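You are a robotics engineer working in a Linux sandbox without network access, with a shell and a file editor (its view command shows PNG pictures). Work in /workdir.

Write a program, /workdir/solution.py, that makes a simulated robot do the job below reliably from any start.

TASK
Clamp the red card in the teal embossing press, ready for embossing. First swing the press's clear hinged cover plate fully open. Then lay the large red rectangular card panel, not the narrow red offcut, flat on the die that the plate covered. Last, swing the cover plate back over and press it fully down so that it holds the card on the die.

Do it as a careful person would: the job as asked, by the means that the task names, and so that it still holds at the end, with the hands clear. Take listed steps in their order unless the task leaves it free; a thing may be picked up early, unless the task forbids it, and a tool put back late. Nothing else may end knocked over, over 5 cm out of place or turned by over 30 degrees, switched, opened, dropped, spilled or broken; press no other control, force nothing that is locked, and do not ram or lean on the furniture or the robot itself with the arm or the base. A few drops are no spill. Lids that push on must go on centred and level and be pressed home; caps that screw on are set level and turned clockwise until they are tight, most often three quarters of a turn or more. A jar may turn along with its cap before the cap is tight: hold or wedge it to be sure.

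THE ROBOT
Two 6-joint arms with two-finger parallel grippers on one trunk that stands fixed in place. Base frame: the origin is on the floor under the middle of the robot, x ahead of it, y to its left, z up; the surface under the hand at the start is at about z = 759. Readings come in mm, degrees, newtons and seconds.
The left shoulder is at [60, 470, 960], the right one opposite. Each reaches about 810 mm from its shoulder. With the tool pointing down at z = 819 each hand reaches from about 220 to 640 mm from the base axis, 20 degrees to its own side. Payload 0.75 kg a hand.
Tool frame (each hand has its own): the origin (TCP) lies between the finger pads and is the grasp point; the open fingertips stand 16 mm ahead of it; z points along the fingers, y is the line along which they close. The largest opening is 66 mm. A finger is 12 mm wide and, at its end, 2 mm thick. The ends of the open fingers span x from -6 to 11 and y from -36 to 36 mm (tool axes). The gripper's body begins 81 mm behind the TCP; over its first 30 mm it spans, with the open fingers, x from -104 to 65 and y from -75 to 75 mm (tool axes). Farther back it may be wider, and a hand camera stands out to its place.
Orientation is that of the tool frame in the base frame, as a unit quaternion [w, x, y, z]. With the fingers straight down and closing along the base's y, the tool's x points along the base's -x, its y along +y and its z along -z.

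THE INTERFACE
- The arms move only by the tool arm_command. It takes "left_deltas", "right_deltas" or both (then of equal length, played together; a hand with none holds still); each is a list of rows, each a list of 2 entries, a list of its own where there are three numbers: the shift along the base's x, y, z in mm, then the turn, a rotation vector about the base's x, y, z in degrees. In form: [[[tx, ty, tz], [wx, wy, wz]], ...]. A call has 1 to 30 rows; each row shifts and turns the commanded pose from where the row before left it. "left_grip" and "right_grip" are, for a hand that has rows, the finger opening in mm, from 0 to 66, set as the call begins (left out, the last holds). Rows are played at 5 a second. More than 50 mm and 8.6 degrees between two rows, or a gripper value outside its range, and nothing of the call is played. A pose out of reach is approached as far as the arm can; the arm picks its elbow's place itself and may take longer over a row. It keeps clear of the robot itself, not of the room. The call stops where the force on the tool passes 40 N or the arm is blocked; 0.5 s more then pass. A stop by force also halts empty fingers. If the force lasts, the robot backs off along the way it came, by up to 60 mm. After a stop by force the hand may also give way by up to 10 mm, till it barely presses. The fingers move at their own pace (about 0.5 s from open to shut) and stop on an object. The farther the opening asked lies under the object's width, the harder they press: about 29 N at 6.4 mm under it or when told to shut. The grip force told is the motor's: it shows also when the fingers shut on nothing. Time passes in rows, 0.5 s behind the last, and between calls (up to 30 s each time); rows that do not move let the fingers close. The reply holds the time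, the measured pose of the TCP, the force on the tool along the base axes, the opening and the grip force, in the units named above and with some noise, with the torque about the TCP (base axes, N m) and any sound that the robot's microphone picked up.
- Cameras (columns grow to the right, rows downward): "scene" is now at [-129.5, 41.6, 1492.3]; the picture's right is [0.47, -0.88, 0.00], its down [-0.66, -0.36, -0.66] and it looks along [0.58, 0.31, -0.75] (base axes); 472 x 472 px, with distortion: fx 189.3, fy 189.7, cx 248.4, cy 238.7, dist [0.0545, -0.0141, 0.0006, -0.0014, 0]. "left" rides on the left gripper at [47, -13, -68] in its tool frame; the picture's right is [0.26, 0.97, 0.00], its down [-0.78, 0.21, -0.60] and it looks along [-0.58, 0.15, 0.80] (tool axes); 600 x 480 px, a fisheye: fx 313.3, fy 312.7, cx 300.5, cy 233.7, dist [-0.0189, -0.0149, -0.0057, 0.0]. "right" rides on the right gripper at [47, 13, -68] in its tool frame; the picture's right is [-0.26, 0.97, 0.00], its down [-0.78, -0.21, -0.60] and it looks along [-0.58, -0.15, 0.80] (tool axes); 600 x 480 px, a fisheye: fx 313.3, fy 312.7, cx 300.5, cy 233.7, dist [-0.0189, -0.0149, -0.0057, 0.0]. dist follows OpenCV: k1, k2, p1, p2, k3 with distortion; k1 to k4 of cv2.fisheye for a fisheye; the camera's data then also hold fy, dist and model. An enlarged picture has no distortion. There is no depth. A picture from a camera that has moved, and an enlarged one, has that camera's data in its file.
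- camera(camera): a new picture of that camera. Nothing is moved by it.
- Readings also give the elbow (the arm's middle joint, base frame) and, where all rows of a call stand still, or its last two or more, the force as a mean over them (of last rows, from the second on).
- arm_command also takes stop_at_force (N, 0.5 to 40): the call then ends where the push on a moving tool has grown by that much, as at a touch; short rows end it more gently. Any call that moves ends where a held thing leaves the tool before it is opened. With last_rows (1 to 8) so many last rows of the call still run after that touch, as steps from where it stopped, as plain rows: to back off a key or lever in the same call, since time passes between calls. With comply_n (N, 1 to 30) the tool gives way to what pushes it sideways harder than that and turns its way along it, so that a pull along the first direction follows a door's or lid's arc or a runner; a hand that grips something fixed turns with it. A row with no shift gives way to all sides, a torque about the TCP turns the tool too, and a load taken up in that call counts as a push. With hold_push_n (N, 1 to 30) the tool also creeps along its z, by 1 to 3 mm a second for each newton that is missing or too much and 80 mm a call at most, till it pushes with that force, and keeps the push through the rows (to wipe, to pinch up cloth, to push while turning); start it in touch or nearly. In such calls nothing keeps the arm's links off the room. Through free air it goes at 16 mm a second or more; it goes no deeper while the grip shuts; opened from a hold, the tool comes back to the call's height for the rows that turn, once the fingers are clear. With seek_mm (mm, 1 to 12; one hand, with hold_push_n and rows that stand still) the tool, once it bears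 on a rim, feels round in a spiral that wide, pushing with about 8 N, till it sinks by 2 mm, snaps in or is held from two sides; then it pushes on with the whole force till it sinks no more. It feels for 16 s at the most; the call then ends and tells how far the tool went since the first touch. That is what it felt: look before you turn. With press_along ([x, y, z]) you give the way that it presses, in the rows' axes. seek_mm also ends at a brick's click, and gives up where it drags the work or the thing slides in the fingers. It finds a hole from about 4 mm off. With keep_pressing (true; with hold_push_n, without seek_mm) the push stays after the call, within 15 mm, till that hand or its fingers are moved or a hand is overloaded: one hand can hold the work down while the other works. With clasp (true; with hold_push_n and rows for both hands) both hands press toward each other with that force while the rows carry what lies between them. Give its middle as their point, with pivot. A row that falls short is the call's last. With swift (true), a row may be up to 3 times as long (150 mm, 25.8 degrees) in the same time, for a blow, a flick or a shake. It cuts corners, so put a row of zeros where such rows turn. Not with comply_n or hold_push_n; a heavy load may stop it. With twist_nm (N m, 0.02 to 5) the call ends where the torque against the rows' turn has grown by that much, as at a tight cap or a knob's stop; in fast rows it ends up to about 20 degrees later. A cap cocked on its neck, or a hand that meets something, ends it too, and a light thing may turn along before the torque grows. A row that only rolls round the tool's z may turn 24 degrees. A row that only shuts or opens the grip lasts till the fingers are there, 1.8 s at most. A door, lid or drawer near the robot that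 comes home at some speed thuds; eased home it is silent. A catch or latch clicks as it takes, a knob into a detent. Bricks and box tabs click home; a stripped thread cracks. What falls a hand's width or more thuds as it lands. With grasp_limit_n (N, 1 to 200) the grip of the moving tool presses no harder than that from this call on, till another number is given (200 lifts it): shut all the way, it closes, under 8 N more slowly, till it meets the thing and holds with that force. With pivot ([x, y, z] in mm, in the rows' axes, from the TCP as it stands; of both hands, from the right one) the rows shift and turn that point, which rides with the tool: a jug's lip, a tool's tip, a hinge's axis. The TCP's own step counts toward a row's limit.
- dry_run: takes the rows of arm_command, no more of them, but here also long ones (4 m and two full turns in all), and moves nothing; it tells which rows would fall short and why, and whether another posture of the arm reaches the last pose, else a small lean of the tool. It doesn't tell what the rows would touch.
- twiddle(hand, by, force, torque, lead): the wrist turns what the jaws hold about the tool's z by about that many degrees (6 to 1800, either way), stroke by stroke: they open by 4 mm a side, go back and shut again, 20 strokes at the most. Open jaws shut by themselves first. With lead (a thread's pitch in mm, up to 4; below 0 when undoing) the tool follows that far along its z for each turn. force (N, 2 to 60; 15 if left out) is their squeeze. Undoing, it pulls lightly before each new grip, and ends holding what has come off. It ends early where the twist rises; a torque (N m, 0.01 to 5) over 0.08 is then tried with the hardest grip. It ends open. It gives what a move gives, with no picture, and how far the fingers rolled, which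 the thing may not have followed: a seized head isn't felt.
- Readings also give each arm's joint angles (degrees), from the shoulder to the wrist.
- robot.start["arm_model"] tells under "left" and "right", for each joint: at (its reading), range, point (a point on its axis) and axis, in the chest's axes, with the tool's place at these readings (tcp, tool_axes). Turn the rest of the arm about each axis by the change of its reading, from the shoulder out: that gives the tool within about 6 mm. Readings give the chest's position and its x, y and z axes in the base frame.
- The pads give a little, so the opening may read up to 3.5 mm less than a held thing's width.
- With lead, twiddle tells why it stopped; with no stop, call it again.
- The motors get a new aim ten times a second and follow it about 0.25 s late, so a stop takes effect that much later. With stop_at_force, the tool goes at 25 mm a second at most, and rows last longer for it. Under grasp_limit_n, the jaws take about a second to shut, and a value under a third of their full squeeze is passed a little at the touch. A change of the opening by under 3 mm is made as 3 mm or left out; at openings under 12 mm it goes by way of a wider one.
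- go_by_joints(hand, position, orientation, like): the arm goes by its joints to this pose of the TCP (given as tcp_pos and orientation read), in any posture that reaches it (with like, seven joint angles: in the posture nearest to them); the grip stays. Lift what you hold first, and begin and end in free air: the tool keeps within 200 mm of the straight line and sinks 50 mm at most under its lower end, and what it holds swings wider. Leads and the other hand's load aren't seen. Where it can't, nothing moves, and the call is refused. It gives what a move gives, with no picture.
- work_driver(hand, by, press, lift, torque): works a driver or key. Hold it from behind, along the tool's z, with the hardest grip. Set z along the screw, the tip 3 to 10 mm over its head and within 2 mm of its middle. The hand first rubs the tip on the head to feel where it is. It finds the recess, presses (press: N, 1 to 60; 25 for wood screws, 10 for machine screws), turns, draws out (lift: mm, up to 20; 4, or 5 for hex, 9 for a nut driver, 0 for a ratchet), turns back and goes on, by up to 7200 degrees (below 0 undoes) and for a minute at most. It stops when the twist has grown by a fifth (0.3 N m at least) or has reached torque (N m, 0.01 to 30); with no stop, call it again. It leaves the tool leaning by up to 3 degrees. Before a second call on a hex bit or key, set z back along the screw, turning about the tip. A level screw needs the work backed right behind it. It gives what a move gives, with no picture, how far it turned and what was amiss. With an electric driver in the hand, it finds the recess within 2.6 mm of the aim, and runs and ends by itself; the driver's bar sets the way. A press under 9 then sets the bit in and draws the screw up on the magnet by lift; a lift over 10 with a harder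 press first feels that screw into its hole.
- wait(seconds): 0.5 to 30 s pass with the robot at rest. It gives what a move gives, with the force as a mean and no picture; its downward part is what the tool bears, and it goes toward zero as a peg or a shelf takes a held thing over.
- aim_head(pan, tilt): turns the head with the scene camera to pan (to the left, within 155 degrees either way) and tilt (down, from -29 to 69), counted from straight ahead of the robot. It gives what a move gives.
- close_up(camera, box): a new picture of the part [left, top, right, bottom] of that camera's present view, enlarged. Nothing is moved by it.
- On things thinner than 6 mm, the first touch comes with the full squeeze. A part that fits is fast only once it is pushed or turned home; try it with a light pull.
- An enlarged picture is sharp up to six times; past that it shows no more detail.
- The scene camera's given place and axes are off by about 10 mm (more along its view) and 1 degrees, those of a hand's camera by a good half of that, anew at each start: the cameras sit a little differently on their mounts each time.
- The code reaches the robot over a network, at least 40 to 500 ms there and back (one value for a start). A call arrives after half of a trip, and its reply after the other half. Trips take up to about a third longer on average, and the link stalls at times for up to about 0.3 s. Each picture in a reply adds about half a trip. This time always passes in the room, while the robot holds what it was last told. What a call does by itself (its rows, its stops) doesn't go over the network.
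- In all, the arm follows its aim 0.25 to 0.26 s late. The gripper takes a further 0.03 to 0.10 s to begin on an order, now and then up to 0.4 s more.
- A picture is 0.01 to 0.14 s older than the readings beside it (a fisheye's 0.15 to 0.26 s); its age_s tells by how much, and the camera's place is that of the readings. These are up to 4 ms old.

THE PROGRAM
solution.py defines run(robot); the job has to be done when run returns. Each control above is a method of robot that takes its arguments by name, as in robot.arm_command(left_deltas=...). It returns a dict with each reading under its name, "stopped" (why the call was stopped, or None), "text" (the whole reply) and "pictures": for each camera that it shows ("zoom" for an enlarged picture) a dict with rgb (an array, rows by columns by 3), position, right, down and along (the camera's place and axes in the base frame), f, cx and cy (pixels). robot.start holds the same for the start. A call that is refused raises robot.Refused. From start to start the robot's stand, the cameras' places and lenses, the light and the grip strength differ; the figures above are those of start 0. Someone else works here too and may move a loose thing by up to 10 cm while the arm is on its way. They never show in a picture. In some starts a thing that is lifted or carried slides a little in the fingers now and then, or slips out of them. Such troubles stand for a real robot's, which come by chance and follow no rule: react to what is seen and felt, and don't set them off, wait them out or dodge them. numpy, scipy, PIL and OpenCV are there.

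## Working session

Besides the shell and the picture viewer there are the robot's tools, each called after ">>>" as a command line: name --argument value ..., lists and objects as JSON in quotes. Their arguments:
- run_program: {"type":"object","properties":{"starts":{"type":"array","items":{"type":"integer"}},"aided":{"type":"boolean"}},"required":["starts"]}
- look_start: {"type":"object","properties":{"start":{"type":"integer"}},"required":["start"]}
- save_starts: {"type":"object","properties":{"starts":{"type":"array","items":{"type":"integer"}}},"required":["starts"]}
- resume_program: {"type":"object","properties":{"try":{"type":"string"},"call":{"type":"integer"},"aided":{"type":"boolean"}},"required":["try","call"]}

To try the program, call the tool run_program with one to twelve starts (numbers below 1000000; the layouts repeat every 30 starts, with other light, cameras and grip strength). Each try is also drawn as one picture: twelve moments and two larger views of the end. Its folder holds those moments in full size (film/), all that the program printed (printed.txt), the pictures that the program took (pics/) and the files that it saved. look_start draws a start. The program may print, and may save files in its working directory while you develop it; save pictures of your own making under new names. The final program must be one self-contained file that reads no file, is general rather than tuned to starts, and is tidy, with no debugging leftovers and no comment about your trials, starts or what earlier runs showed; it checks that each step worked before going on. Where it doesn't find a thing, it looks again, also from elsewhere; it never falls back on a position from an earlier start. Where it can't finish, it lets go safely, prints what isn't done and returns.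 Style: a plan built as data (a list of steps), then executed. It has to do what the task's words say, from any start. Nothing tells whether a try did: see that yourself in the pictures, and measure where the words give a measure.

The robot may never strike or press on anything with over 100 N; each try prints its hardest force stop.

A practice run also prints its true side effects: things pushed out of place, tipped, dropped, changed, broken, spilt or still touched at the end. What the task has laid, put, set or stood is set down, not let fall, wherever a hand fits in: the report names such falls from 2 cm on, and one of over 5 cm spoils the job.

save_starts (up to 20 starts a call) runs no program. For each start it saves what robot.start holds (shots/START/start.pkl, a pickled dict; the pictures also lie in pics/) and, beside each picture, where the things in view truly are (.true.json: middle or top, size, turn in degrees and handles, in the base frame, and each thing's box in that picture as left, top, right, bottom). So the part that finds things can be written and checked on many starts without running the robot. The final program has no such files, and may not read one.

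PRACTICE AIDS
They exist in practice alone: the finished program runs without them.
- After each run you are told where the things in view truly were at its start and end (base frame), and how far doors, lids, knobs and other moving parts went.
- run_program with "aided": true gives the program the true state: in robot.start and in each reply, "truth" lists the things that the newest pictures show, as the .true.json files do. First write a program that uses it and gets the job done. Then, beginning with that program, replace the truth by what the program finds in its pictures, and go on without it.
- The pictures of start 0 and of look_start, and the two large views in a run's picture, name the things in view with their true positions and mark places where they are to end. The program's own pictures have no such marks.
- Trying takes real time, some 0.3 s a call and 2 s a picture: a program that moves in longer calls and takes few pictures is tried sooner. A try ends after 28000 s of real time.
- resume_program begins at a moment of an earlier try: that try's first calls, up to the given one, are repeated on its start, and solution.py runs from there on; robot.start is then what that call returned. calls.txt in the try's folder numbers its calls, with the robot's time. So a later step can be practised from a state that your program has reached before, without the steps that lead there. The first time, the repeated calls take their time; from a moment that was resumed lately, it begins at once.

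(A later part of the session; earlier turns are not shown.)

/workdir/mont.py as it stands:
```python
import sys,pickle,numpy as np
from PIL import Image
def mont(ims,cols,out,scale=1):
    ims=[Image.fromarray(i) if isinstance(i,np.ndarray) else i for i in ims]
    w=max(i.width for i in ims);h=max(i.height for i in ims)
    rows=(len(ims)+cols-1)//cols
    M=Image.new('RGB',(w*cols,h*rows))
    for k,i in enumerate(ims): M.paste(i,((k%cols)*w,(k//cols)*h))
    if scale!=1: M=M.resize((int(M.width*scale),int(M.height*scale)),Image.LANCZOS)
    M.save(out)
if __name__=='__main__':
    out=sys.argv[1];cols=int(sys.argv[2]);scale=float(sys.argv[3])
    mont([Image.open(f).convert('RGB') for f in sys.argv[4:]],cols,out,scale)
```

View /workdir/pics/m.png

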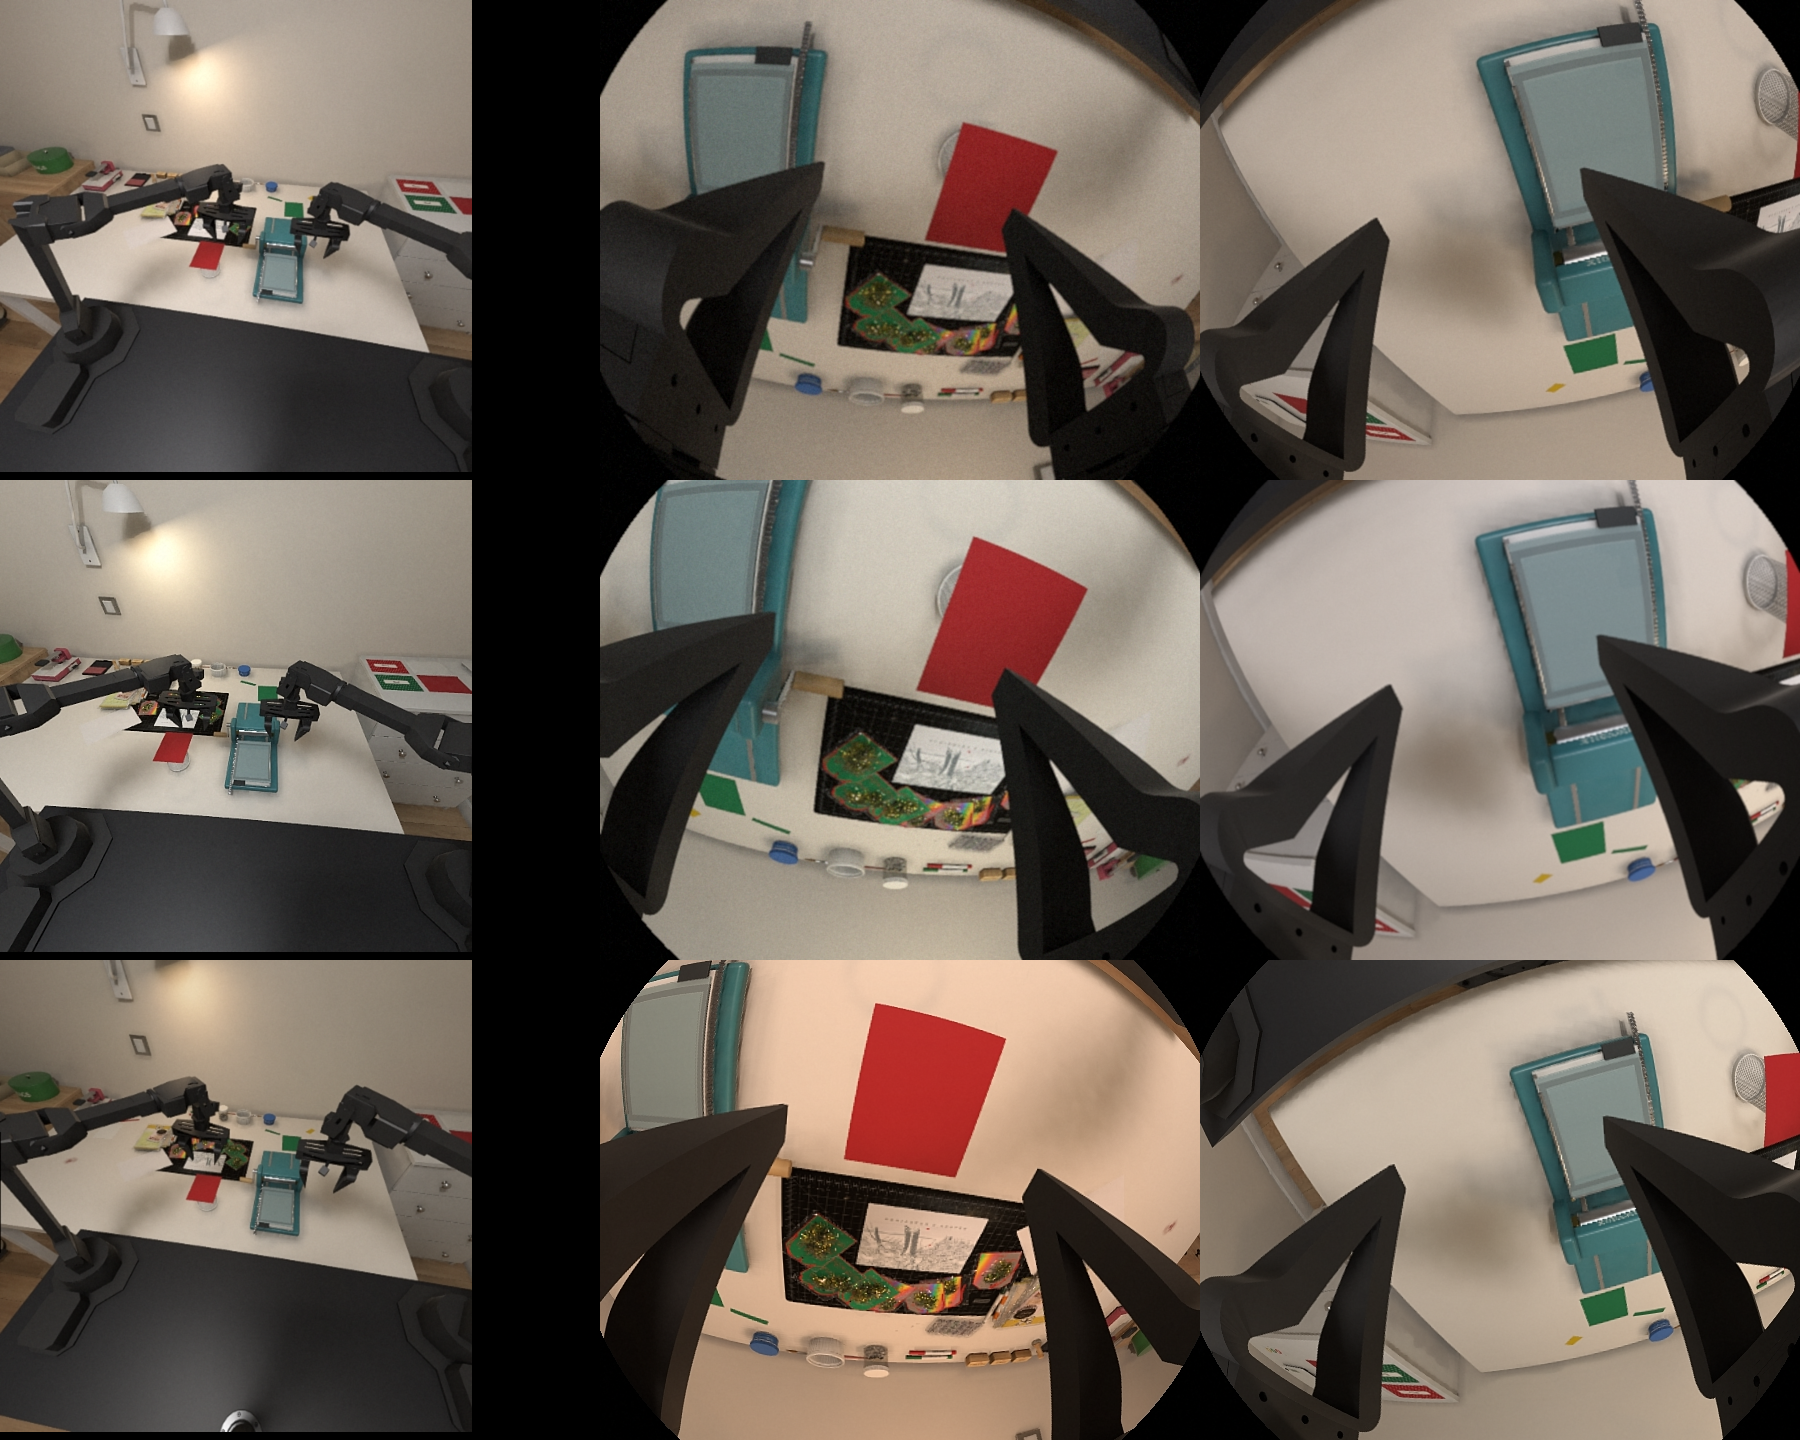

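```bash
cd /workdir; cat > lib.py <<'E'
import numpy as np, cv2, pickle
from scipy.spatial.transform import Rotation as Rot

def q2R(q):
    return Rot.from_quat([q[1],q[2],q[3],q[0]]).as_matrix()
def R2q(R):
    x,y,z,w=Rot.from_matrix(R).as_quat(); return [float(w),float(x),float(y),float(z)]
def rv(v): return Rot.from_rotvec(np.radians(v)).as_matrix()
def unit(v):
    v=np.asarray(v,float); return v/np.linalg.norm(v)
def frame(z,y):
    z=unit(z); y=np.asarray(y,float); y=unit(y-z*(y@z)); return np.column_stack([np.cross(y,z),y,z])
def camR(p): 
    M=np.column_stack([p['right'],p['down'],p['along']]); u,_,vt=np.linalg.svd(M); return u@vt
def proj_cam(p,X):
    X=np.atleast_2d(X).astype(float)
    fy=p.get('fy',p['f']); m=p.get('model')
    if m=='fisheye':
        r=np.hypot(X[:,0],X[:,1]); th=np.arctan2(r,X[:,2]); k=p['dist']
        td=th*(1+k[0]*th**2+k[1]*th**4+k[2]*th**6+k[3]*th**8); s=td/np.maximum(r,1e-9)
        return np.column_stack([p['cx']+p['f']*X[:,0]*s,p['cy']+fy*X[:,1]*s])
    K=np.array([[p['f'],0,p['cx']],[0,fy,p['cy']],[0,0,1]])
    d=np.array(p.get('dist',np.zeros(5)),float)
    return cv2.projectPoints(X,np.zeros(3),np.zeros(3),K,d)[0].reshape(-1,2)
def proj(p,X):
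    return proj_cam(p,(np.atleast_2d(X)-p['position'])@camR(p))
def rays_cam(p,uv):
    uv=np.atleast_2d(uv).astype(float); fy=p.get('fy',p['f'])
    if p.get('model')=='fisheye':
        x=(uv[:,0]-p['cx'])/p['f']; y=(uv[:,1]-p['cy'])/fy; td=np.hypot(x,y); th=td.copy(); k=p['dist']
        for _ in range(12): th=td/(1+k[0]*th**2+k[1]*th**4+k[2]*th**6+k[3]*th**8)
        s=np.sin(th)/np.maximum(td,1e-9); return np.column_stack([x*s,y*s,np.cos(th)])
    K=np.array([[p['f'],0,p['cx']],[0,fy,p['cy']],[0,0,1]]); d=np.array(p.get('dist',np.zeros(5)),float)
    n=cv2.undistortPoints(uv.reshape(-1,1,2),K,d).reshape(-1,2); v=np.column_stack([n,np.ones(len(n))])
    return v/np.linalg.norm(v,axis=1)[:,None]
def rays(p,uv): return rays_cam(p,uv)@camR(p).T
def onz(p,uv,z):
    d=rays(p,uv); return p['position']+d*((z-p['position'][2])/d[:,2])[:,None]
def tri(ps,uvs):
    A=np.zeros((3,3));b=np.zeros(3)
    for p,uv in zip(ps,uvs):
        d=rays(p,uv)[0];M=np.eye(3)-np.outer(d,d);A+=M;b+=M@p['position']
    return np.linalg.solve(A,b)
def ortho(p,z,x0,x1,y0,y1,res=1.0):
    xs=np.arange(x1,x0,-res);ys=np.arange(y1,y0,-res)
    X,Y=np.meshgrid(xs,ys,indexing='ij');P=np.column_stack([X.ravel(),Y.ravel(),np.full(X.size,z)])
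    uv=proj(p,P).reshape(X.shape+(2,)).astype(np.float32)
    return cv2.remap(p['rgb'],uv[...,0],uv[...,1],cv2.INTER_CUBIC)
def fk(model,q,all_=False):
    R=np.eye(3);t=np.zeros(3);pts=[]
    for a,pt,ax,qi in zip(model['at'],model['point'],model['axis'],q):
        pt=np.array(pt);ax=np.array(ax)
        pts.append(R@pt+t+[0,0,960])
        if not ax.any(): continue
        Ri=rv(unit(ax)*(qi-a)); t=t+R@(pt-Ri@pt); R=R@Ri
    p=R@np.array(model['tcp'])+t+[0,0,960]; T=R@np.array(model['tool_axes']).T
    return (p,T,pts) if all_ else (p,T)
def ik(model,p,R,q0):
    from scipy.optimize import least_squares
    idx=[0,1,3,4,5,6]; rg=np.array(model['range'])[idx]
    def full(x):
        q=np.zeros(7);q[idx]=x;return q
    def f(x):
        pp,RR=fk(model,full(x)); return np.r_[pp-p,200*Rot.from_matrix(RR@R.T).as_rotvec()]
    s=least_squares(f,np.clip(np.array(q0,float)[idx],rg[:,0]+.1,rg[:,1]-.1),bounds=(rg[:,0],rg[:,1]))
    return full(s.x),np.linalg.norm(s.fun)
E
python3 - <<'E'
import pickle,numpy as np
from lib import *
np.set_printoptions(precision=1,suppress=True)
d=pickle.load(open('shots/2/start.pkl','rb'))
P=d['pictures']
# platform edge in scene
for z in (800,830,850,870):
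    print(z,onz(P['scene'],[[90,331],[250,342],[400,354]],z))
print(onz(P['right'],[[10,105],[100,40],[150,12]],759))
d=pickle.load(open('shots/7/start.pkl','rb'));P=d['pictures']
print(onz(P['right'],[[70,150],[200,70],[350,10]],759))
for z in (800,830,850,870):
    print(z,onz(P['right'],[[60,125],[200,50],[300,12]],z))
print(onz(P['scene'],[[88,289],[250,305],[430,322]],850),onz(P['scene'],[[88,289],[250,305],[430,322]],800))
from mont import mont
mont([ortho(P[c],759,50,900,-500,600,1.5) for c in ('scene','left','right')],3,'pics/m.png')
E
```

```text
800 [[ 150.3  510.5  800. ]
 [ 155.8   28.2  800. ]
 [ 166.4 -394.8  800. ]]
830 [[ 138.9  488.9  830. ]
 [ 144.2   27.4  830. ]
 [ 154.3 -377.5  830. ]]
850 [[ 131.3  474.5  850. ]
 [ 136.4   26.8  850. ]
 [ 146.2 -366.   850. ]]
870 [[ 123.7  460.2  870. ]
 [ 128.7   26.2  870. ]
 [ 138.2 -354.4  870. ]]
[[ 191.1 -474.7  759. ]
 [ 211.5 -265.7  759. ]
 [ 214.3 -194.9  759. ]]
[[ 241.8 -498.3  759. ]
 [ 222.6 -232.8  759. ]
 [ 199.3  -36.3  759. ]]
800 [[ 196.3 -454.1  800. ]
 [ 199.6 -210.8  800. ]
 [ 192.5  -94.7  800. ]]
830 [[ 198.4 -423.6  830. ]
 [ 201.4 -201.2  830. ]
 [ 194.9  -94.9  830. ]]
850 [[ 199.8 -403.3  850. ]
 [ 202.6 -194.7  850. ]
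 [ 196.5  -95.1  850. ]]
870 [[ 201.2 -383.   870. ]
 [ 203.8 -188.3  870. ]
 [ 198.1  -95.3  870. ]]
[[ 113.9  549.6  850. ]
 [ 130.3   43.9  850. ]
 [ 159.8 -464.4  850. ]] [[ 132.4  591.7  800. ]
 [ 150.2   46.4  800. ]
 [ 181.9 -501.7  800. ]]
```

View /workdir/pics/m.png

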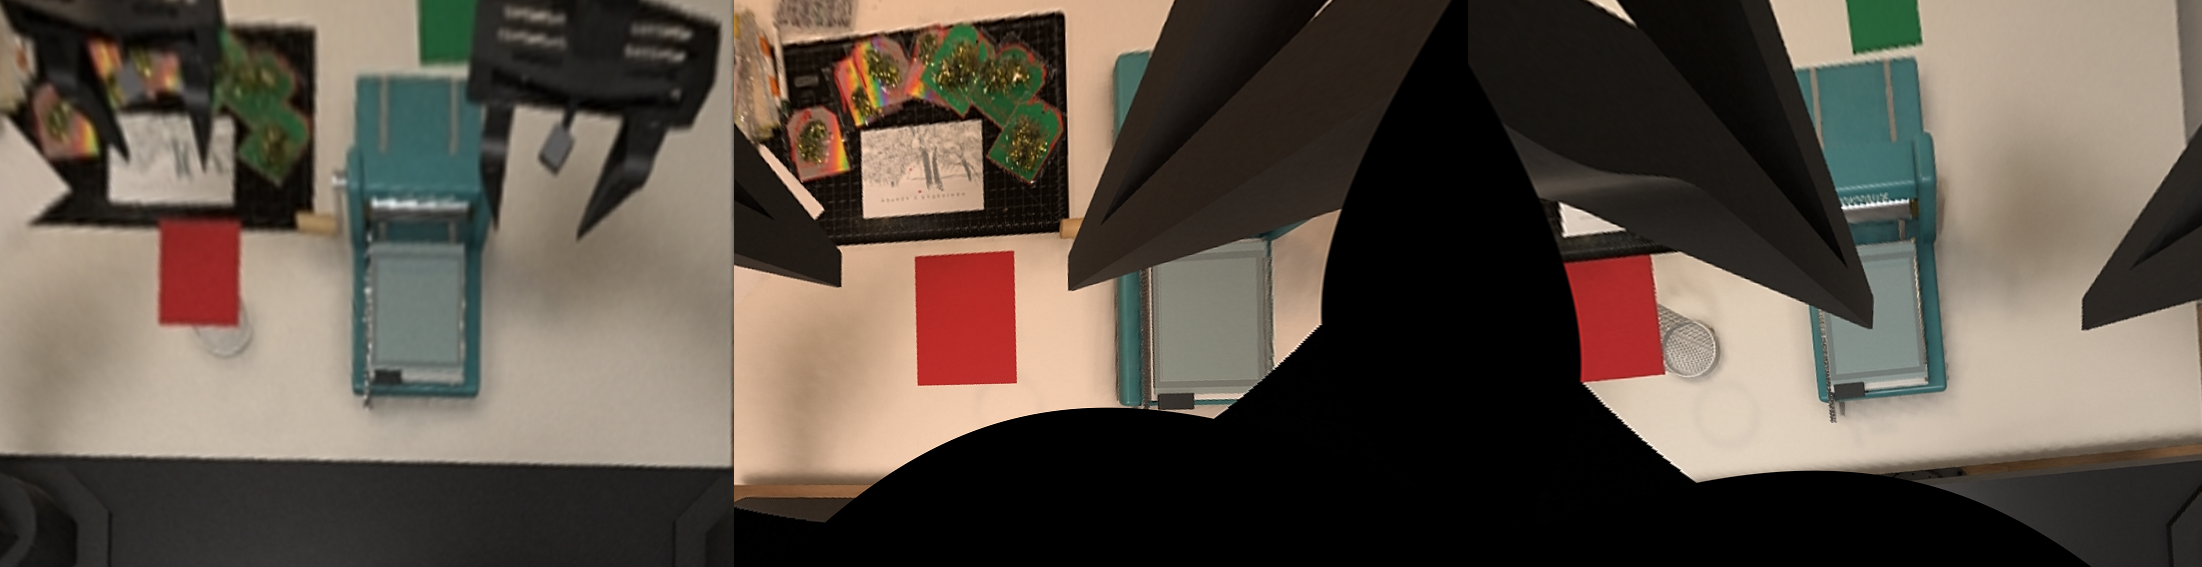

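```bash
cd /workdir; cat > base.py <<'E'
class Arm:
    def __init__(s,robot,side):
        s.robot=robot;s.side=side;s.take(robot.start);s.cp=s.p.copy();s.cR=s.R.copy()
    def take(s,r):
        s.r=r;s.p=np.array(r[s.side+'_tcp_pos']);s.R=q2R(r[s.side+'_orientation']);s.F=np.array(r[s.side+'_wrist_force'])
    def path(s,poses,grip=None,step=40,turn=8,still=0,**kw):
        rows=[];p,R=s.cp,s.cR
        for P,Q in poses:
            P=np.array(P,float);Q=R if Q is None else Q
            w=np.degrees(Rot.from_matrix(Q@R.T).as_rotvec())
            n=int(max(1,np.ceil(np.linalg.norm(P-p)/step),np.ceil(np.linalg.norm(w)/turn)))
            rows+=[[((P-p)/n).tolist(),(w/n).tolist()]]*n;p,R=P,Q
        rows+=[[[0,0,0],[0,0,0]]]*still
        for i in range(0,len(rows),30):
            a={s.side+'_deltas':rows[i:i+30]}
            if grip is not None:a[s.side+'_grip']=grip
            r=s.robot.arm_command(**a,**kw);s.take(r)
            if r['stopped']:break
        s.cp,s.cR=p,R
        print(s.side,'t',r['time_s'],'cmd',np.round(p,1),'err',np.round(s.p-p,1),'rot',np.round(np.degrees(Rot.from_matrix(s.R@R.T).as_rotvec()),1),'F',s.F,'op',r[s.side+'_opening'],r[s.side+'_grip_force'],'q',r[s.side+'_joint angles'],r['stopped'],list(r.get('pictures',{})))
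        return r
    def go(s,P,R=None,**kw): return s.path([(P,R)],**kw)
LOG=[]
def keep(name,r):
    LOG.append((name,r));pickle.dump(LOG,open('log.pkl','wb'));return r
def truth(r,name):
    T=r['truth']
    if isinstance(T,dict): T=T.get('things',T)
    return [t for t in T if t['name']==name][0]
E
cat > e1.py <<'E'
def run(robot):
    print(robot.start['truth'])
    L=Arm(robot,'left');R=Arm(robot,'right')
    D=frame([0,0,-1],[0,1,0])
    y0=70
    keep('start',robot.start)
    r=R.go([300,-250,1050],D);print(r['text']);print(r.keys())
    L.go([300,y0+200,1050],D)
    keep('s',robot.camera(camera='scene'))
    keep('z',robot.close_up(camera='scene',box=[265,215,345,295]))
    keep('z',robot.close_up(camera='scene',box=[215,200,295,280]))
    r=keep('a',L.go([300,y0+40,900],D,still=2))
    keep('c',robot.camera(camera='left'))
    keep('z',robot.close_up(camera='left',box=[150,50,450,290]))
    T=frame([np.cos(.9),0,-np.sin(.9)],[0,1,0])
    r=keep('b',L.go([270,y0+40,860],T,still=2))
    keep('c',robot.camera(camera='left'))
    keep('z',robot.close_up(camera='left',box=[150,50,450,290]))
    for g in (40,20,0):
        keep('g',L.go(L.cp,grip=g,still=3))
        keep('c',robot.camera(camera='left'))
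    print(robot.dry_run(left_deltas=[[[0,0,-50],[0,-20,0]]])['text'])
E
cat lib.py base.py e1.py > solution.py
```

```text
(no output)
```

>>> run_program --starts '[0]' --aided true

```text
start 0: the program ran to its end; ended at 15 s after 18 calls; force stops 0; side effects: none; picture: runs/004_start0/film.png
truly, at the start (base frame, mm): press cover plate middle [403.0, 71.0, 801.0], turned to -0.0 degrees (shut 0.0, open 108.0); card panel middle [400.0, 350.0, 857.0], turned -90.0 degrees; die of the embossing press top [405.0, 70.0, 799.0], turned -90.0 degrees; floating hinge of the press cover middle [405.0, 6.0, 801.0], slid to -0.3 (shut 0.0, open 1.0); press bed middle [405.0, 72.0, 794.0], slid to 0.0 (shut 0.0, open 250.0); roller bearings middle [530.0, 70.0, 823.0], slid to -0.0 (shut 0.0, open 3.0); press roller middle [530.0, 70.0, 820.0], turned to -0.0 degrees (shut 0.0, open 360.0); embossing press middle [530.0, 70.0, 815.0], turned -90.0 degrees; pen pot middle [400.0, 350.0, 808.0], turned -90.0 degrees; press crank middle [530.0, 196.0, 809.0], turned to 0.0 degrees (shut 0.0, open 1800.0)
truly, at the end (base frame, mm): press cover plate middle [403.0, 71.0, 801.0], turned to -0.0 degrees (shut 0.0, open 108.0); card panel middle [400.0, 350.0, 857.0], turned -90.0 degrees; die of the embossing press top [405.0, 70.0, 799.0], turned -90.0 degrees; press bed middle [405.0, 72.0, 794.0], slid to 0.0 (shut 0.0, open 250.0); floating hinge of the press cover middle [405.0, 6.0, 801.0], slid to -0.3 (shut 0.0, open 1.0); roller bearings middle [530.0, 70.0, 823.0], slid to -0.0 (shut 0.0, open 3.0); press roller middle [530.0, 70.0, 820.0], turned to -0.0 degrees (shut 0.0, open 360.0); pen pot middle [400.0, 350.0, 808.0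], turned -90.0 degrees; press crank middle [530.0, 196.0, 809.0], turned to 0.0 degrees (shut 0.0, open 1800.0); embossing press middle [530.0, 70.0, 815.0], turned -90.0 degrees; gift tag middle [676.0, 273.0, 769.0], turned -124.0 degrees
truly, parts that move: press cover plate turns from 0 (shut) to 108 (open) degrees: -0 at the start, -0 to -0 on the way, -0 at the end; floating hinge of the press cover slides from 0 (shut) to 1 (open) mm: -0.3 at the start, -0.3 to -0.3 on the way, -0.3 at the end; press bed slides from 0 (shut) to 250 (open) mm: 0 at the start, 0 to 0 on the way, 0 at the end; roller bearings slides from 0 (shut) to 3 (open) mm: -0 at the start, -0 to -0 on the way, -0 at the end; press roller turns from 0 (shut) to 360 (open) degrees: -0 at the start, -0 to -0 on the way, -0 at the end; press crank turns from 0 (shut) to 1800 (open) degrees: 0 at the start, 0 to 0 on the way, 0 at the end
q [42.3, -5.8, 0.0, 97.9, 0.3, 88.1, 42.4] None []
time_s: 1.9
left_tcp_pos: [332.4, 253.9, 1109.9]
left_orientation: [-0.003, 0.001, 1.0, 0.003]
left_wrist_force: [0.7, -1.7, 1.5]
left_ft_torque: [0.09, 0.17, -0.01]
left_opening: 66.1
left_grip_force: 0.1
left_joint angles: [38.4, -1.2, 0.0, 82.0, 0.0, 99.8, 38.3]
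left_elbow: [101.8, 436.9, 1260.9]
right_tcp_pos: [302.1, -248.5, 1053.5]
right_orientation: [-0.003, 0.002, 1.0, 0.001]
right_wrist_force: [10.7, 11.6, 5.0]
right_ft_torque: [0.13, -0.27, -0.01]
right_opening: 66.1
right_grip_force: 0.0
right_joint angles: [42.3, -5.8, 0.0, 97.9, 0.3, 88.1, 42.4]
right_elbow: [81.0, -449.9, 1264.1]
right joints allow a turn about the tool's z of: [130.0, -210.0]
chest position: [-0.0, 0.1, 960.0]
chest axes: [[1.0, 0.0, 0.0], [0.0, 1.0, 0.0], [0.0, 0.0, 1.0]]
head pan, tilt: [28.2, 48.9]
dict_keys(['stopped', 'text', 'time_s', 'left_tcp_pos', 'left_orientation', 'left_wrist_force', 'left_ft_torque', 'left_opening', 'left_grip_force', 'left_joint angles', 'left_elbow', 'right_tcp_pos', 'right_orientation', 'right_wrist_force', 'right_ft_torque', 'right_opening', 'right_grip_force', 'right_joint angles', 'right_elbow', "right joints allow a turn about the tool's z of", 'chest position', 'chest axes', 'head pan, tilt', 'truth', 'pictures'])
left t 3.0 cmd [ 300.  270. 1050.] err [ 4.8 -0.3 -2.2] rot [ 0.6  0.7 -0.1] F [10.3 -7.2  5.5] op 66.1 0.1 q [39.3, -7.4, 0.0, 100.8, 0.0, 87.6, 39.2] None []
left t 6.0 cmd [300. 110. 900.] err [-2.3  4.2 -1.3] rot [ 0.5  0.2 -0.1] F [-7.5 12.4  0.3] op 66.1 0.1 q [56.3, 19.5, 0.0, 95.0, -0.1, 66.0, 56.2] None []
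left t 8.6 cmd [270. 110. 860.] err [0.3 0.  3.8] rot [-0.6 -0.5 -0.1] F [ 2.5 -2.   4.2] op 66.1 0.0 q [76.7, 18.3, 0.0, 115.2, -52.9, 49.7, 113.6] None []
left t 10.8 cmd [270. 110. 860.] err [0.2 0.5 3.4] rot [-0.4 -0.6 -0.2] F [ 1.4 -2.3  3.8] op 40.0 0.1 q [76.7, 18.4, 0.0, 115.3, -53.1, 49.7, 113.6] None []
left t 12.8 cmd [270. 110. 860.] err [-0.5  1.1  2.9] rot [-0.2 -0.4 -0.1] F [-0.2  1.2  2.9] op 20.0 0.0 q [76.7, 18.4, 0.0, 115.3, -52.8, 49.7, 113.4] None []
left t 14.7 cmd [270. 110. 860.] err [0.3 1.4 2.9] rot [-0.2 -0.7 -0.3] F [-0.3  0.2  4. ] op 0.0 22.8 q [76.7, 18.4, 0.0, 115.5, -53.3, 49.7, 113.7] None []
left hand would fall short: row 1 (row 1: the arm would meet the robot's body; short by 21.0 mm and 9.0 degrees; no clear posture reaches the last pose from here; it does with the tool turned by [-11.0, 21.0, -18.0] degrees about the base axes)
```

```bash
cd /workdir; ls -R runs/004_start0 | head -60; cat runs/004_start0/calls.txt; python3 mont.py pics/m.png 3 1 $(ls runs/004_start0/pics/*.png | tail -n 10)
```

```text
runs/004_start0:
calls.txt
film
film.png
log.pkl
pics
printed.txt
solution.py

runs/004_start0/film:
00_0s.png
01_0s.png
02_3s.png
03_3s.png
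04_3s.png
05_9s.png
06_9s.png
07_15s.png
08_15s.png
09_15s.png
10_15s.png
11_15s.png

runs/004_start0/pics:
000_left.json
000_left.png
000_right.json
000_right.png
000_scene.json
000_scene.png
003_scene.json
003_scene.png
004_zoom.json
004_zoom.png
005_zoom.json
005_zoom.png
007_left.json
007_left.png
008_zoom.json
008_zoom.png
011_left.json
011_left.png
012_zoom.json
012_zoom.png
014_left.json
014_left.png
016_left.json
016_left.png
019_left.json
019_left.png
1 1.9 s arm_command
2 3.0 s arm_command
3 3.1 s camera
4 3.4 s close_up
5 3.7 s close_up
6 6.0 s arm_command
7 6.2 s camera
8 6.5 s close_up
9 8.6 s arm_command
10 8.8 s camera
11 9.1 s close_up
12 10.8 s arm_command
13 11.0 s camera
14 12.8 s arm_command
15 12.9 s camera
16 14.7 s arm_command
17 14.9 s camera
18 15.2 s dry_run
```

View /workdir/pics/m.png

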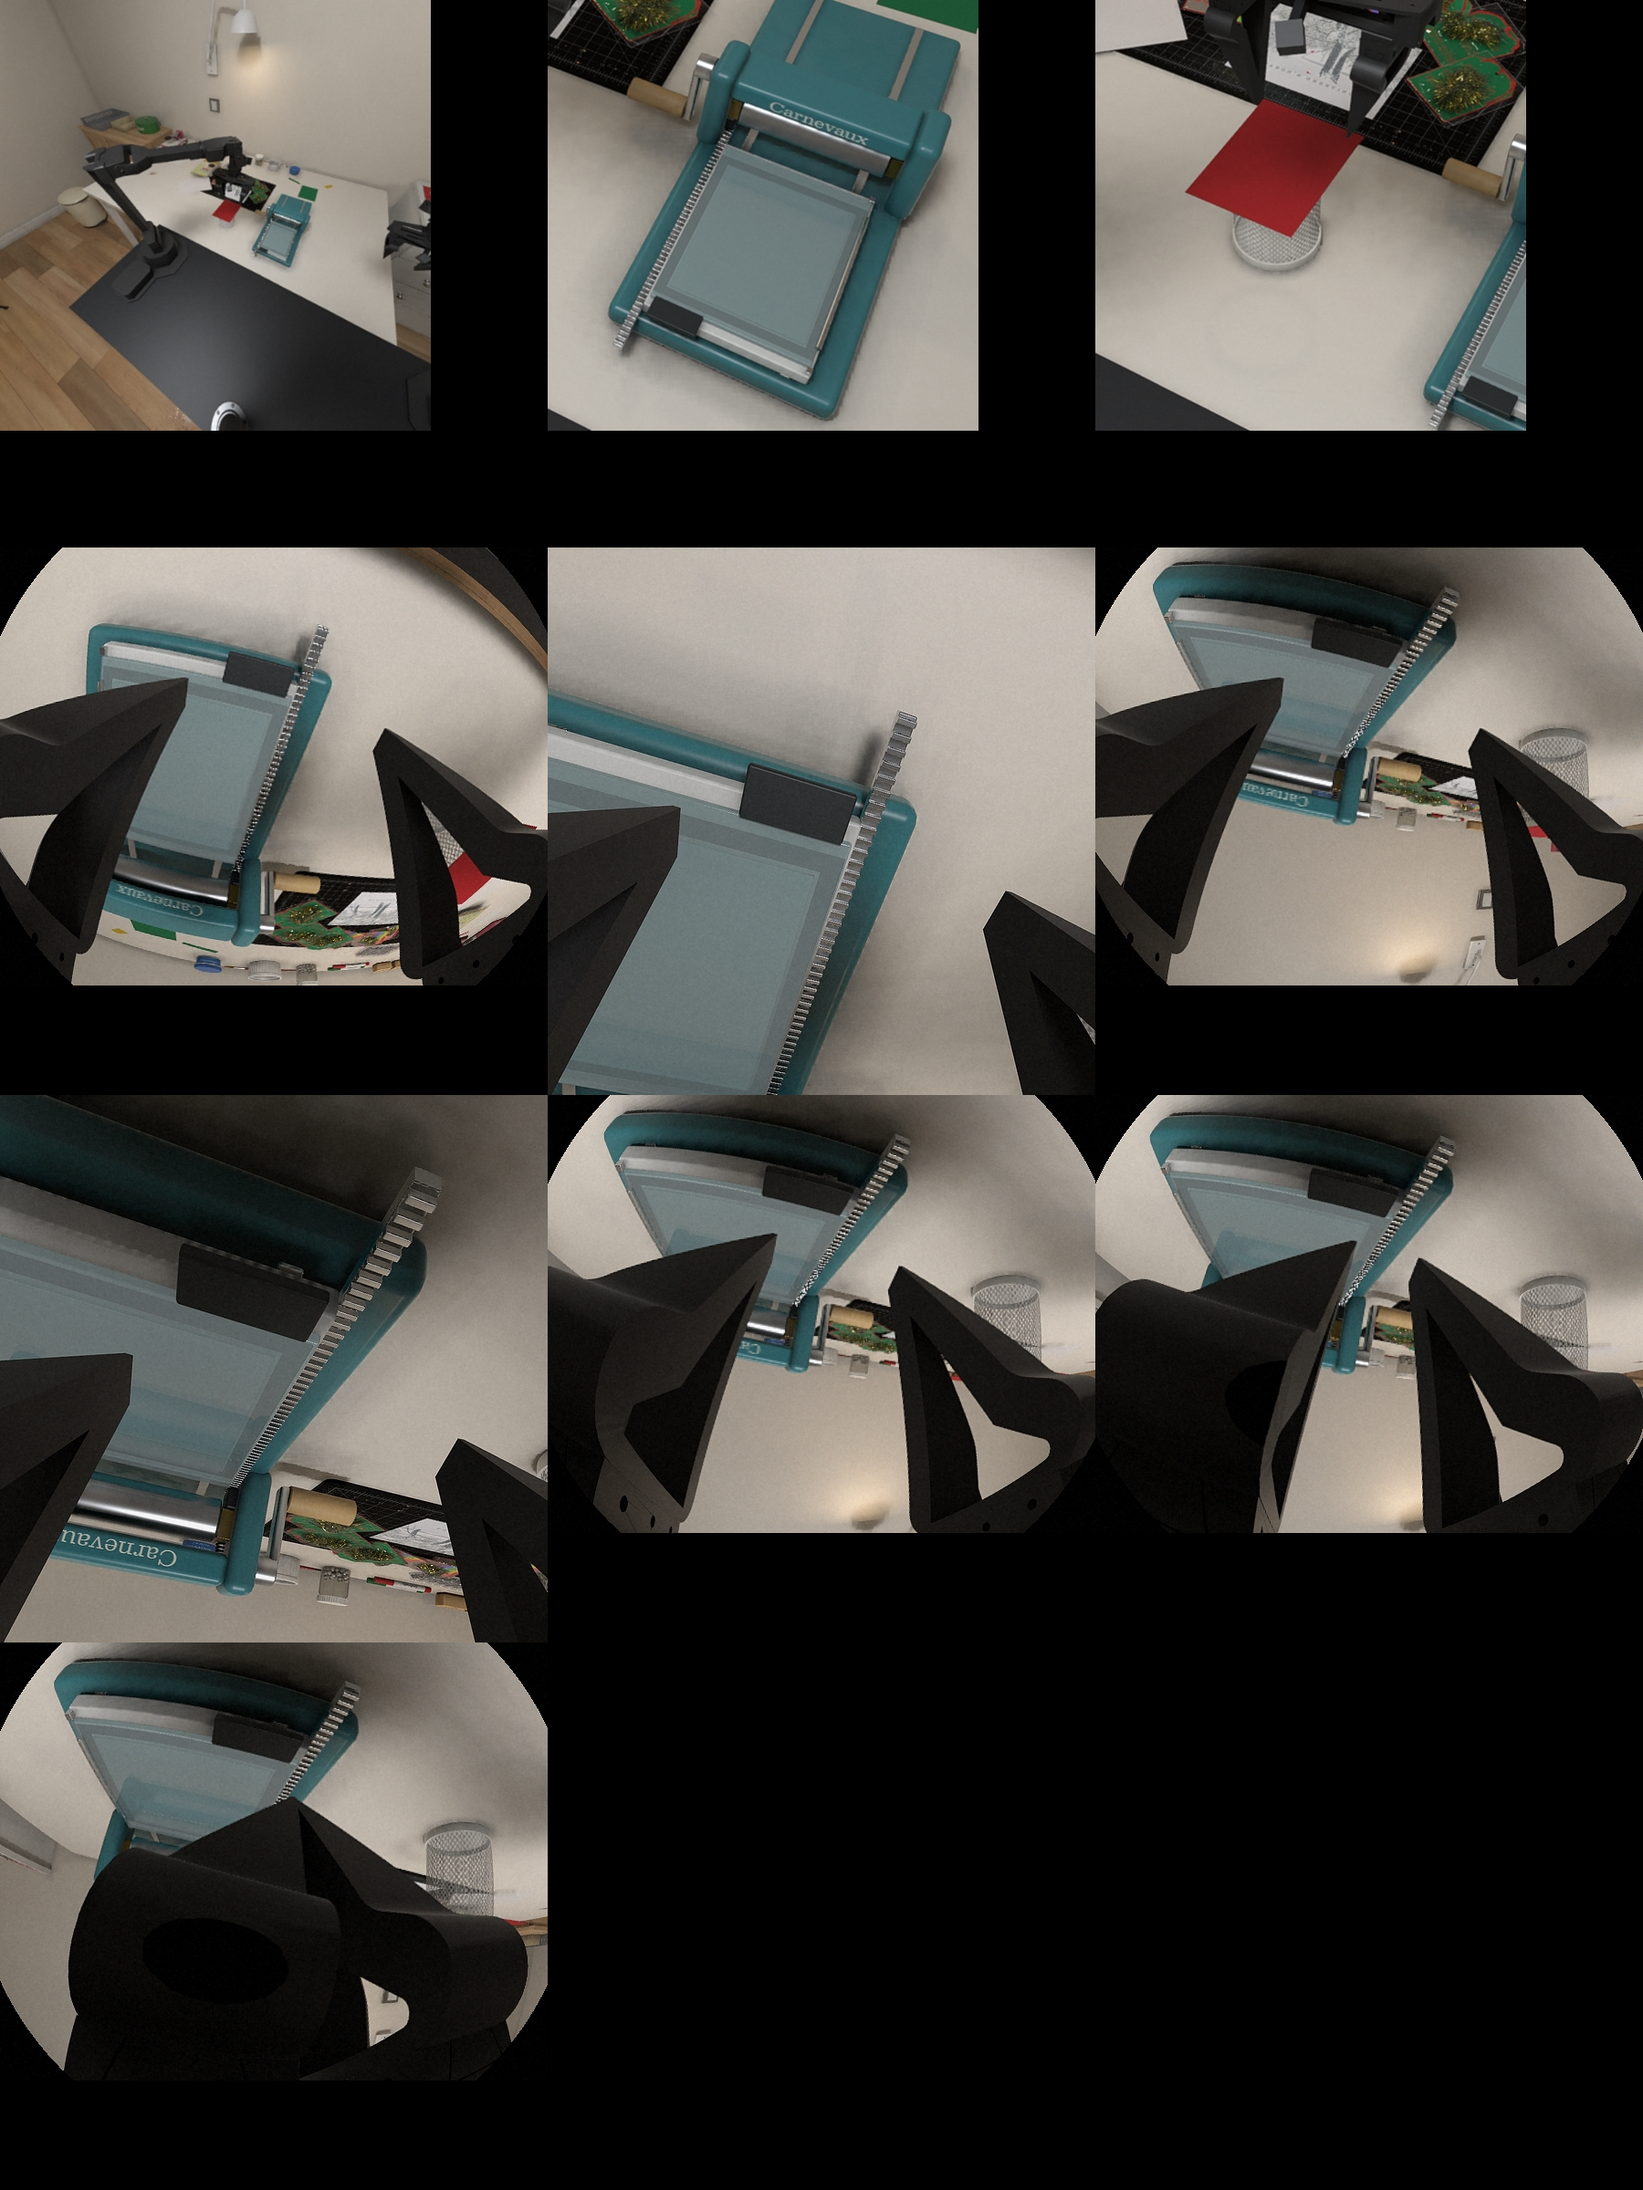

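```bash
cd /workdir; cat runs/004_start0/pics/012_zoom.json; echo; cat runs/004_start0/pics/004_zoom.json; python3 - <<'E'
from PIL import Image
import numpy as np
a=Image.open('runs/004_start0/pics/012_zoom.png').convert('RGB');b=Image.open('runs/004_start0/pics/004_zoom.png').convert('RGB')
print(a.size,b.size)
a=np.array(a.crop((150,60,500,330)).resize((1050,810),Image.BICUBIC).rotate(180))
a=(255*(a/255.)**0.55).astype(np.uint8)
b=b.crop((50,250,350,472)).resize((1050,777),Image.BICUBIC)
from mont import mont
mont([a,b],2,'pics/m.png',0.8)
E
```

```text
{"position": [190.4, 97.6, 886.6], "right": [-0.1986, 0.9654, -0.1689], "down": [0.2281, 0.2131, 0.95], "along": [0.9532, 0.1501, -0.2626], "f": 488.4, "cx": 301.1, "cy": 435.4, "age_s": 0.211}
{"position": [-129.5, 41.6, 1492.3], "right": [0.4721, -0.8816, 0.0], "down": [-0.6639, -0.3555, -0.6579], "along": [0.58, 0.3106, -0.7531], "f": 1123.8, "cx": -96.8, "cy": 140.1, "age_s": 0.048}(600, 600) (472, 472)
```

View /workdir/pics/m.png

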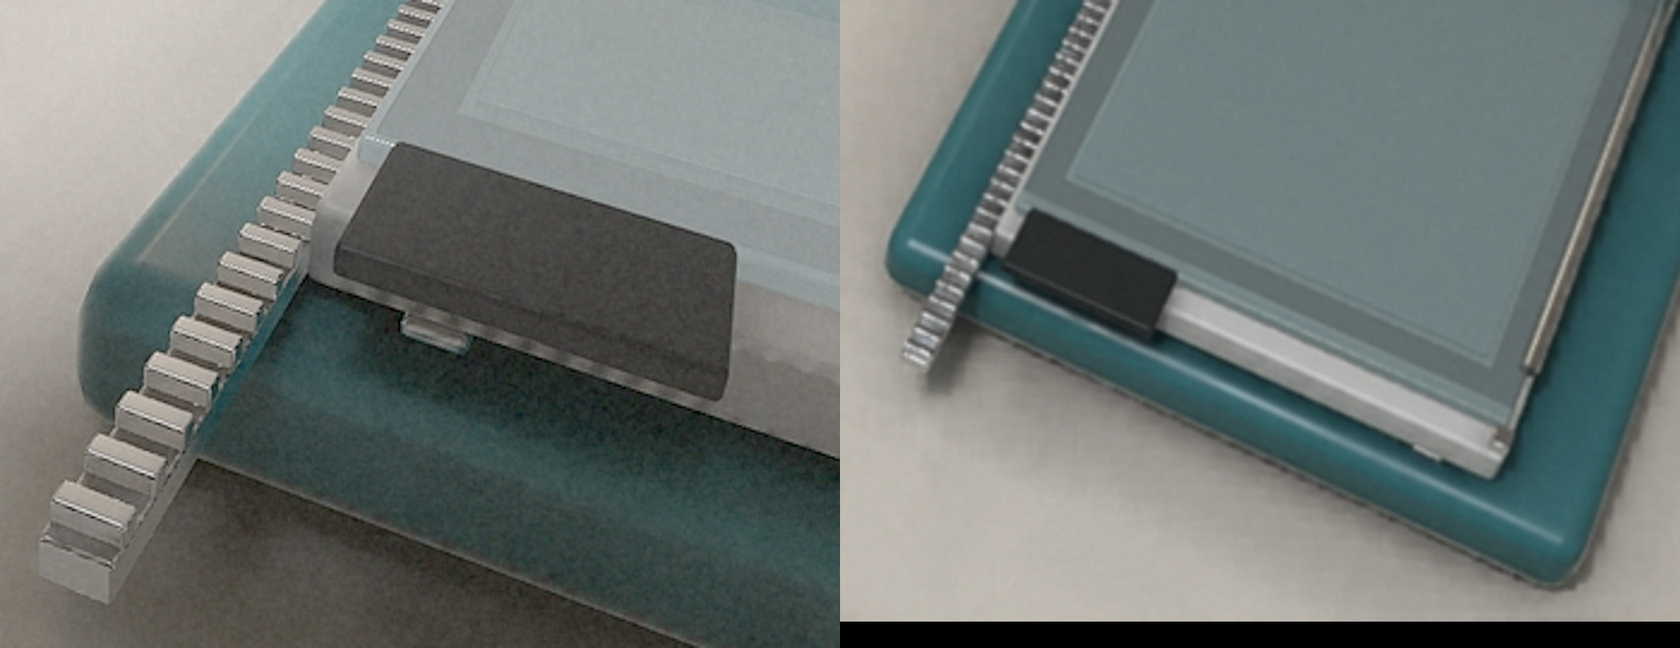

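```bash
cd /workdir; cat >> base.py <<'E'
def pose(yaw,pitch,roll):
    """z along yaw/pitch(down); roll 0: tool y horizontal (camera below), +90: tool y down"""
    a,b=np.radians([yaw,pitch]);z=np.array([np.cos(a)*np.cos(b),np.sin(a)*np.cos(b),-np.sin(b)])
    y=np.array([-np.sin(a),np.cos(a),0]);return frame(z,rv(-z*roll)@y)
def dry(A,P,R):
    w=np.degrees(Rot.from_matrix(R@A.cR.T).as_rotvec());P=np.array(P,float)
    d=P-A.cp
    return A.robot.dry_run(**{A.side+'_deltas':[[[d[0],d[1],0],w.tolist()],[[0,0,d[2]],[0,0,0]]]})['text']
def zoom_at(robot,cam,pic,X,half):
    u,v=proj(pic,X)[0];H,W=pic['rgb'].shape[:2]
    u=min(max(u,half),W-half);v=min(max(v,half),H-half)
    return robot.close_up(camera=cam,box=[int(u-half),int(v-half),int(u+half),int(v+half)])
E
cat > e2.py <<'E'
def run(robot):
    L=Arm(robot,'left');R=Arm(robot,'right')
    D=frame([0,0,-1],[0,1,0])
    y0=70;tab=np.array([305,y0+40,802.])
    R.go([300,-250,1050],D)
    L.go([300,y0+100,1000],D)
    for roll in (90,-90):
      for yaw in (0,-20,-40,-60):
        for pitch in (15,25,35,45):
            print('L',roll,yaw,pitch,dry(L,tab-[15,0,0],pose(yaw,pitch,roll))[:150])
    def shot(n,X=tab,half=110):
        r=keep(n,robot.camera(camera='left'));keep(n+'z',zoom_at(robot,'left',r['pictures']['left'],X,half))
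    L.go([330,y0+20,930],pose(0,115,0),still=2);shot('top')
    T=pose(-20,35,90)
    L.path([([300,y0+60,950],D),(tab-60*T[:,2]+[0,0,60],T)],still=2)
    L.go(tab-60*T[:,2],T,still=2);shot('pre')
    s=keep('s',robot.camera(camera='scene'))
    keep('sz',zoom_at(robot,'scene',s['pictures']['scene'],L.p,40))
    T=pose(-70,30,90)
    L.path([(L.cp+[0,0,60],None),([300,y0+110,890],T),([300,y0+100,835],T)],still=2);shot('side')
    L.path([([300,y0+100,1050],None),([200,y0+60,1150],pose(-90,30,90))],still=2,grip=30)
    s=keep('s',robot.camera(camera='scene'))
    keep('fz',zoom_at(robot,'scene',s['pictures']['scene'],L.p-50*L.R[:,2],70))
    L.go(L.cp,pose(-90,30,0),still=2)
    s=keep('s',robot.camera(camera='scene'))
    keep('fz2',zoom_at(robot,'scene',s['pictures']['scene'],L.p-50*L.R[:,2],70))
E
cat lib.py base.py e2.py > solution.py
```

```text
(no output)
```

>>> run_program --starts '[0]' --aided true

```text
start 0: the program ran to its end; ended at 28 s after 52 calls; force stops 0; side effects: none; picture: runs/005_start0/film.png
truly, at the start (base frame, mm): press cover plate middle [403.0, 71.0, 801.0], turned to -0.0 degrees (shut 0.0, open 108.0); card panel middle [400.0, 350.0, 857.0], turned -90.0 degrees; die of the embossing press top [405.0, 70.0, 799.0], turned -90.0 degrees; floating hinge of the press cover middle [405.0, 6.0, 801.0], slid to -0.3 (shut 0.0, open 1.0); press bed middle [405.0, 72.0, 794.0], slid to 0.0 (shut 0.0, open 250.0); roller bearings middle [530.0, 70.0, 823.0], slid to -0.0 (shut 0.0, open 3.0); press roller middle [530.0, 70.0, 820.0], turned to -0.0 degrees (shut 0.0, open 360.0); embossing press middle [530.0, 70.0, 815.0], turned -90.0 degrees; pen pot middle [400.0, 350.0, 808.0], turned -90.0 degrees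; press crank middle [530.0, 196.0, 809.0], turned to 0.0 degrees (shut 0.0, open 1800.0)
truly, at the end (base frame, mm): press cover plate middle [403.0, 71.0, 801.0], turned to -0.0 degrees (shut 0.0, open 108.0); card panel middle [400.0, 350.0, 857.0], turned -90.0 degrees; die of the embossing press top [405.0, 70.0, 799.0], turned -90.0 degrees; floating hinge of the press cover middle [405.0, 6.0, 801.0], slid to -0.3 (shut 0.0, open 1.0); press bed middle [405.0, 72.0, 794.0], slid to 0.0 (shut 0.0, open 250.0)
truly, parts that move: press cover plate turns from 0 (shut) to 108 (open) degrees: -0 at the start, -0 to -0 on the way, -0 at the end; floating hinge of the press cover slides from 0 (shut) to 1 (open) mm: -0.3 at the start, -0.3 to -0.3 on the way, -0.3 at the end; press bed slides from 0 (shut) to 250 (open) mm: 0 at the start, 0 to 0 on the way, 0 at the end; roller bearings slides from 0 (shut) to 3 (open) mm: -0 at the start, -0 to -0 on the way, -0 at the end; press roller turns from 0 (shut) to 360 (open) degrees: -0 at the start, -0 to -0 on the way, -0 at the end; press crank turns from 0 (shut) to 1800 (open) degrees: 0 at the start, 0 to 0 on the way, 0 at the end; cover of the winter card turns from 0 (shut) to 170 (open) degrees: -0 at the start, -0 to -0 on the way, -0 at the end
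 short: row 2 (row 2: the arm would meet the robot's body; short by 56.0 mm and 0.0 degrees; no clear posture reaches the last pos
L -90 -20 35 left hand would fall short: row 2 (row 2: the arm would meet the robot's body; short by 36.0 mm and 0.0 degrees; no clear posture reaches the last pos
L -90 -20 45 left hand would fall short: row 2 (row 2: the arm would meet the robot's body; short by 15.0 mm and 0.0 degrees; no clear posture reaches the last pos
L -90 -40 15 left hand would fall short: row 2 (row 2: the arm would meet the robot's body; short by 24.0 mm and 0.0 degrees; no clear posture reaches the last pos
L -90 -40 25 left hand would fall short: row 2 (row 2: the arm would meet the robot's body; short by 6.0 mm and 0.0 degrees; no clear posture reaches the last pose
L -90 -40 35 every row is in reach
L -90 -40 45 every row is in reach
L -90 -60 15 left hand would fall short: row 1, 2 (row 1: joint 4 at its end (1 is at the shoulder); short by 2.0 mm and 7.0 degrees; no clear posture reaches the 
L -90 -60 25 left hand would fall short: row 1, 2 (row 1: joint 4 at its end (1 is at the shoulder); short by 1.0 mm and 6.0 degrees; no clear posture reaches the 
L -90 -60 35 left hand would fall short: row 2 (row 2: joint 6 at its end (1 is at the shoulder); short by 163.0 mm and 1.0 degrees; another posture of the arm rea
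L -90 -60 45 left hand would fall short: row 2 (row 2: joint 6 at its end (1 is at the shoulder); short by 87.0 mm and 1.0 degrees; another posture of the arm reac
left t 10.5 cmd [330.  90. 930.] err [-2.2  2.  -1.4] rot [ 0.2 -0.6  0.1] F [-14.9  14.8  -2.7] op 66.1 0.0 q [47.2, 35.3, 0.0, 66.3, 17.6, 95.5, 46.4] None []
left t 14.2 cmd [258.8 126.8 896.4] err [10.4  0.9 15.7] rot [ 12.2   8.3 -15.1] F [ 3.9 -4.5  2.3] op 66.1 0.0 q [71.9, 1.6, 0.0, 129.9, -63.8, 31.1, 174.8] None []
left t 15.1 cmd [258.8 126.8 836.4] err [10.3  1.8 74.9] rot [ 12.2   8.  -15.1] F [-0.1 -1.6  3.3] op 66.1 0.0 q [72.1, 1.6, 0.0, 130.2, -64.6, 31.2, 175.6] None []
left t 19.5 cmd [300. 170. 835.] err [10.3  2.2 75.9] rot [ 14.6  -5.5 -14.3] F [2.6 0.5 6.7] op 66.1 0.1 q [35.1, -0.3, 0.0, 136.0, 80.7, 30.4, -32.6] None []
left t 23.1 cmd [ 200.  130. 1150.] err [11.6  2.7 71.3] rot [ 12.3  -9.5 -14.3] F [ -5.3   8.5 -11.2] op 30.1 0.0 q [48.2, -16.3, 0.0, 88.3, 35.2, 76.3, 30.8] None []
left t 27.1 cmd [ 200.  130. 1150.] err [13.2 -1.8 68.8] rot [  9.1 -18.7   2. ] F [ 6.4 -7.5  9.1] op 30.1 0.1 q [59.3, -24.7, 0.0, 99.1, 15.4, 54.3, -42.3] None []
```

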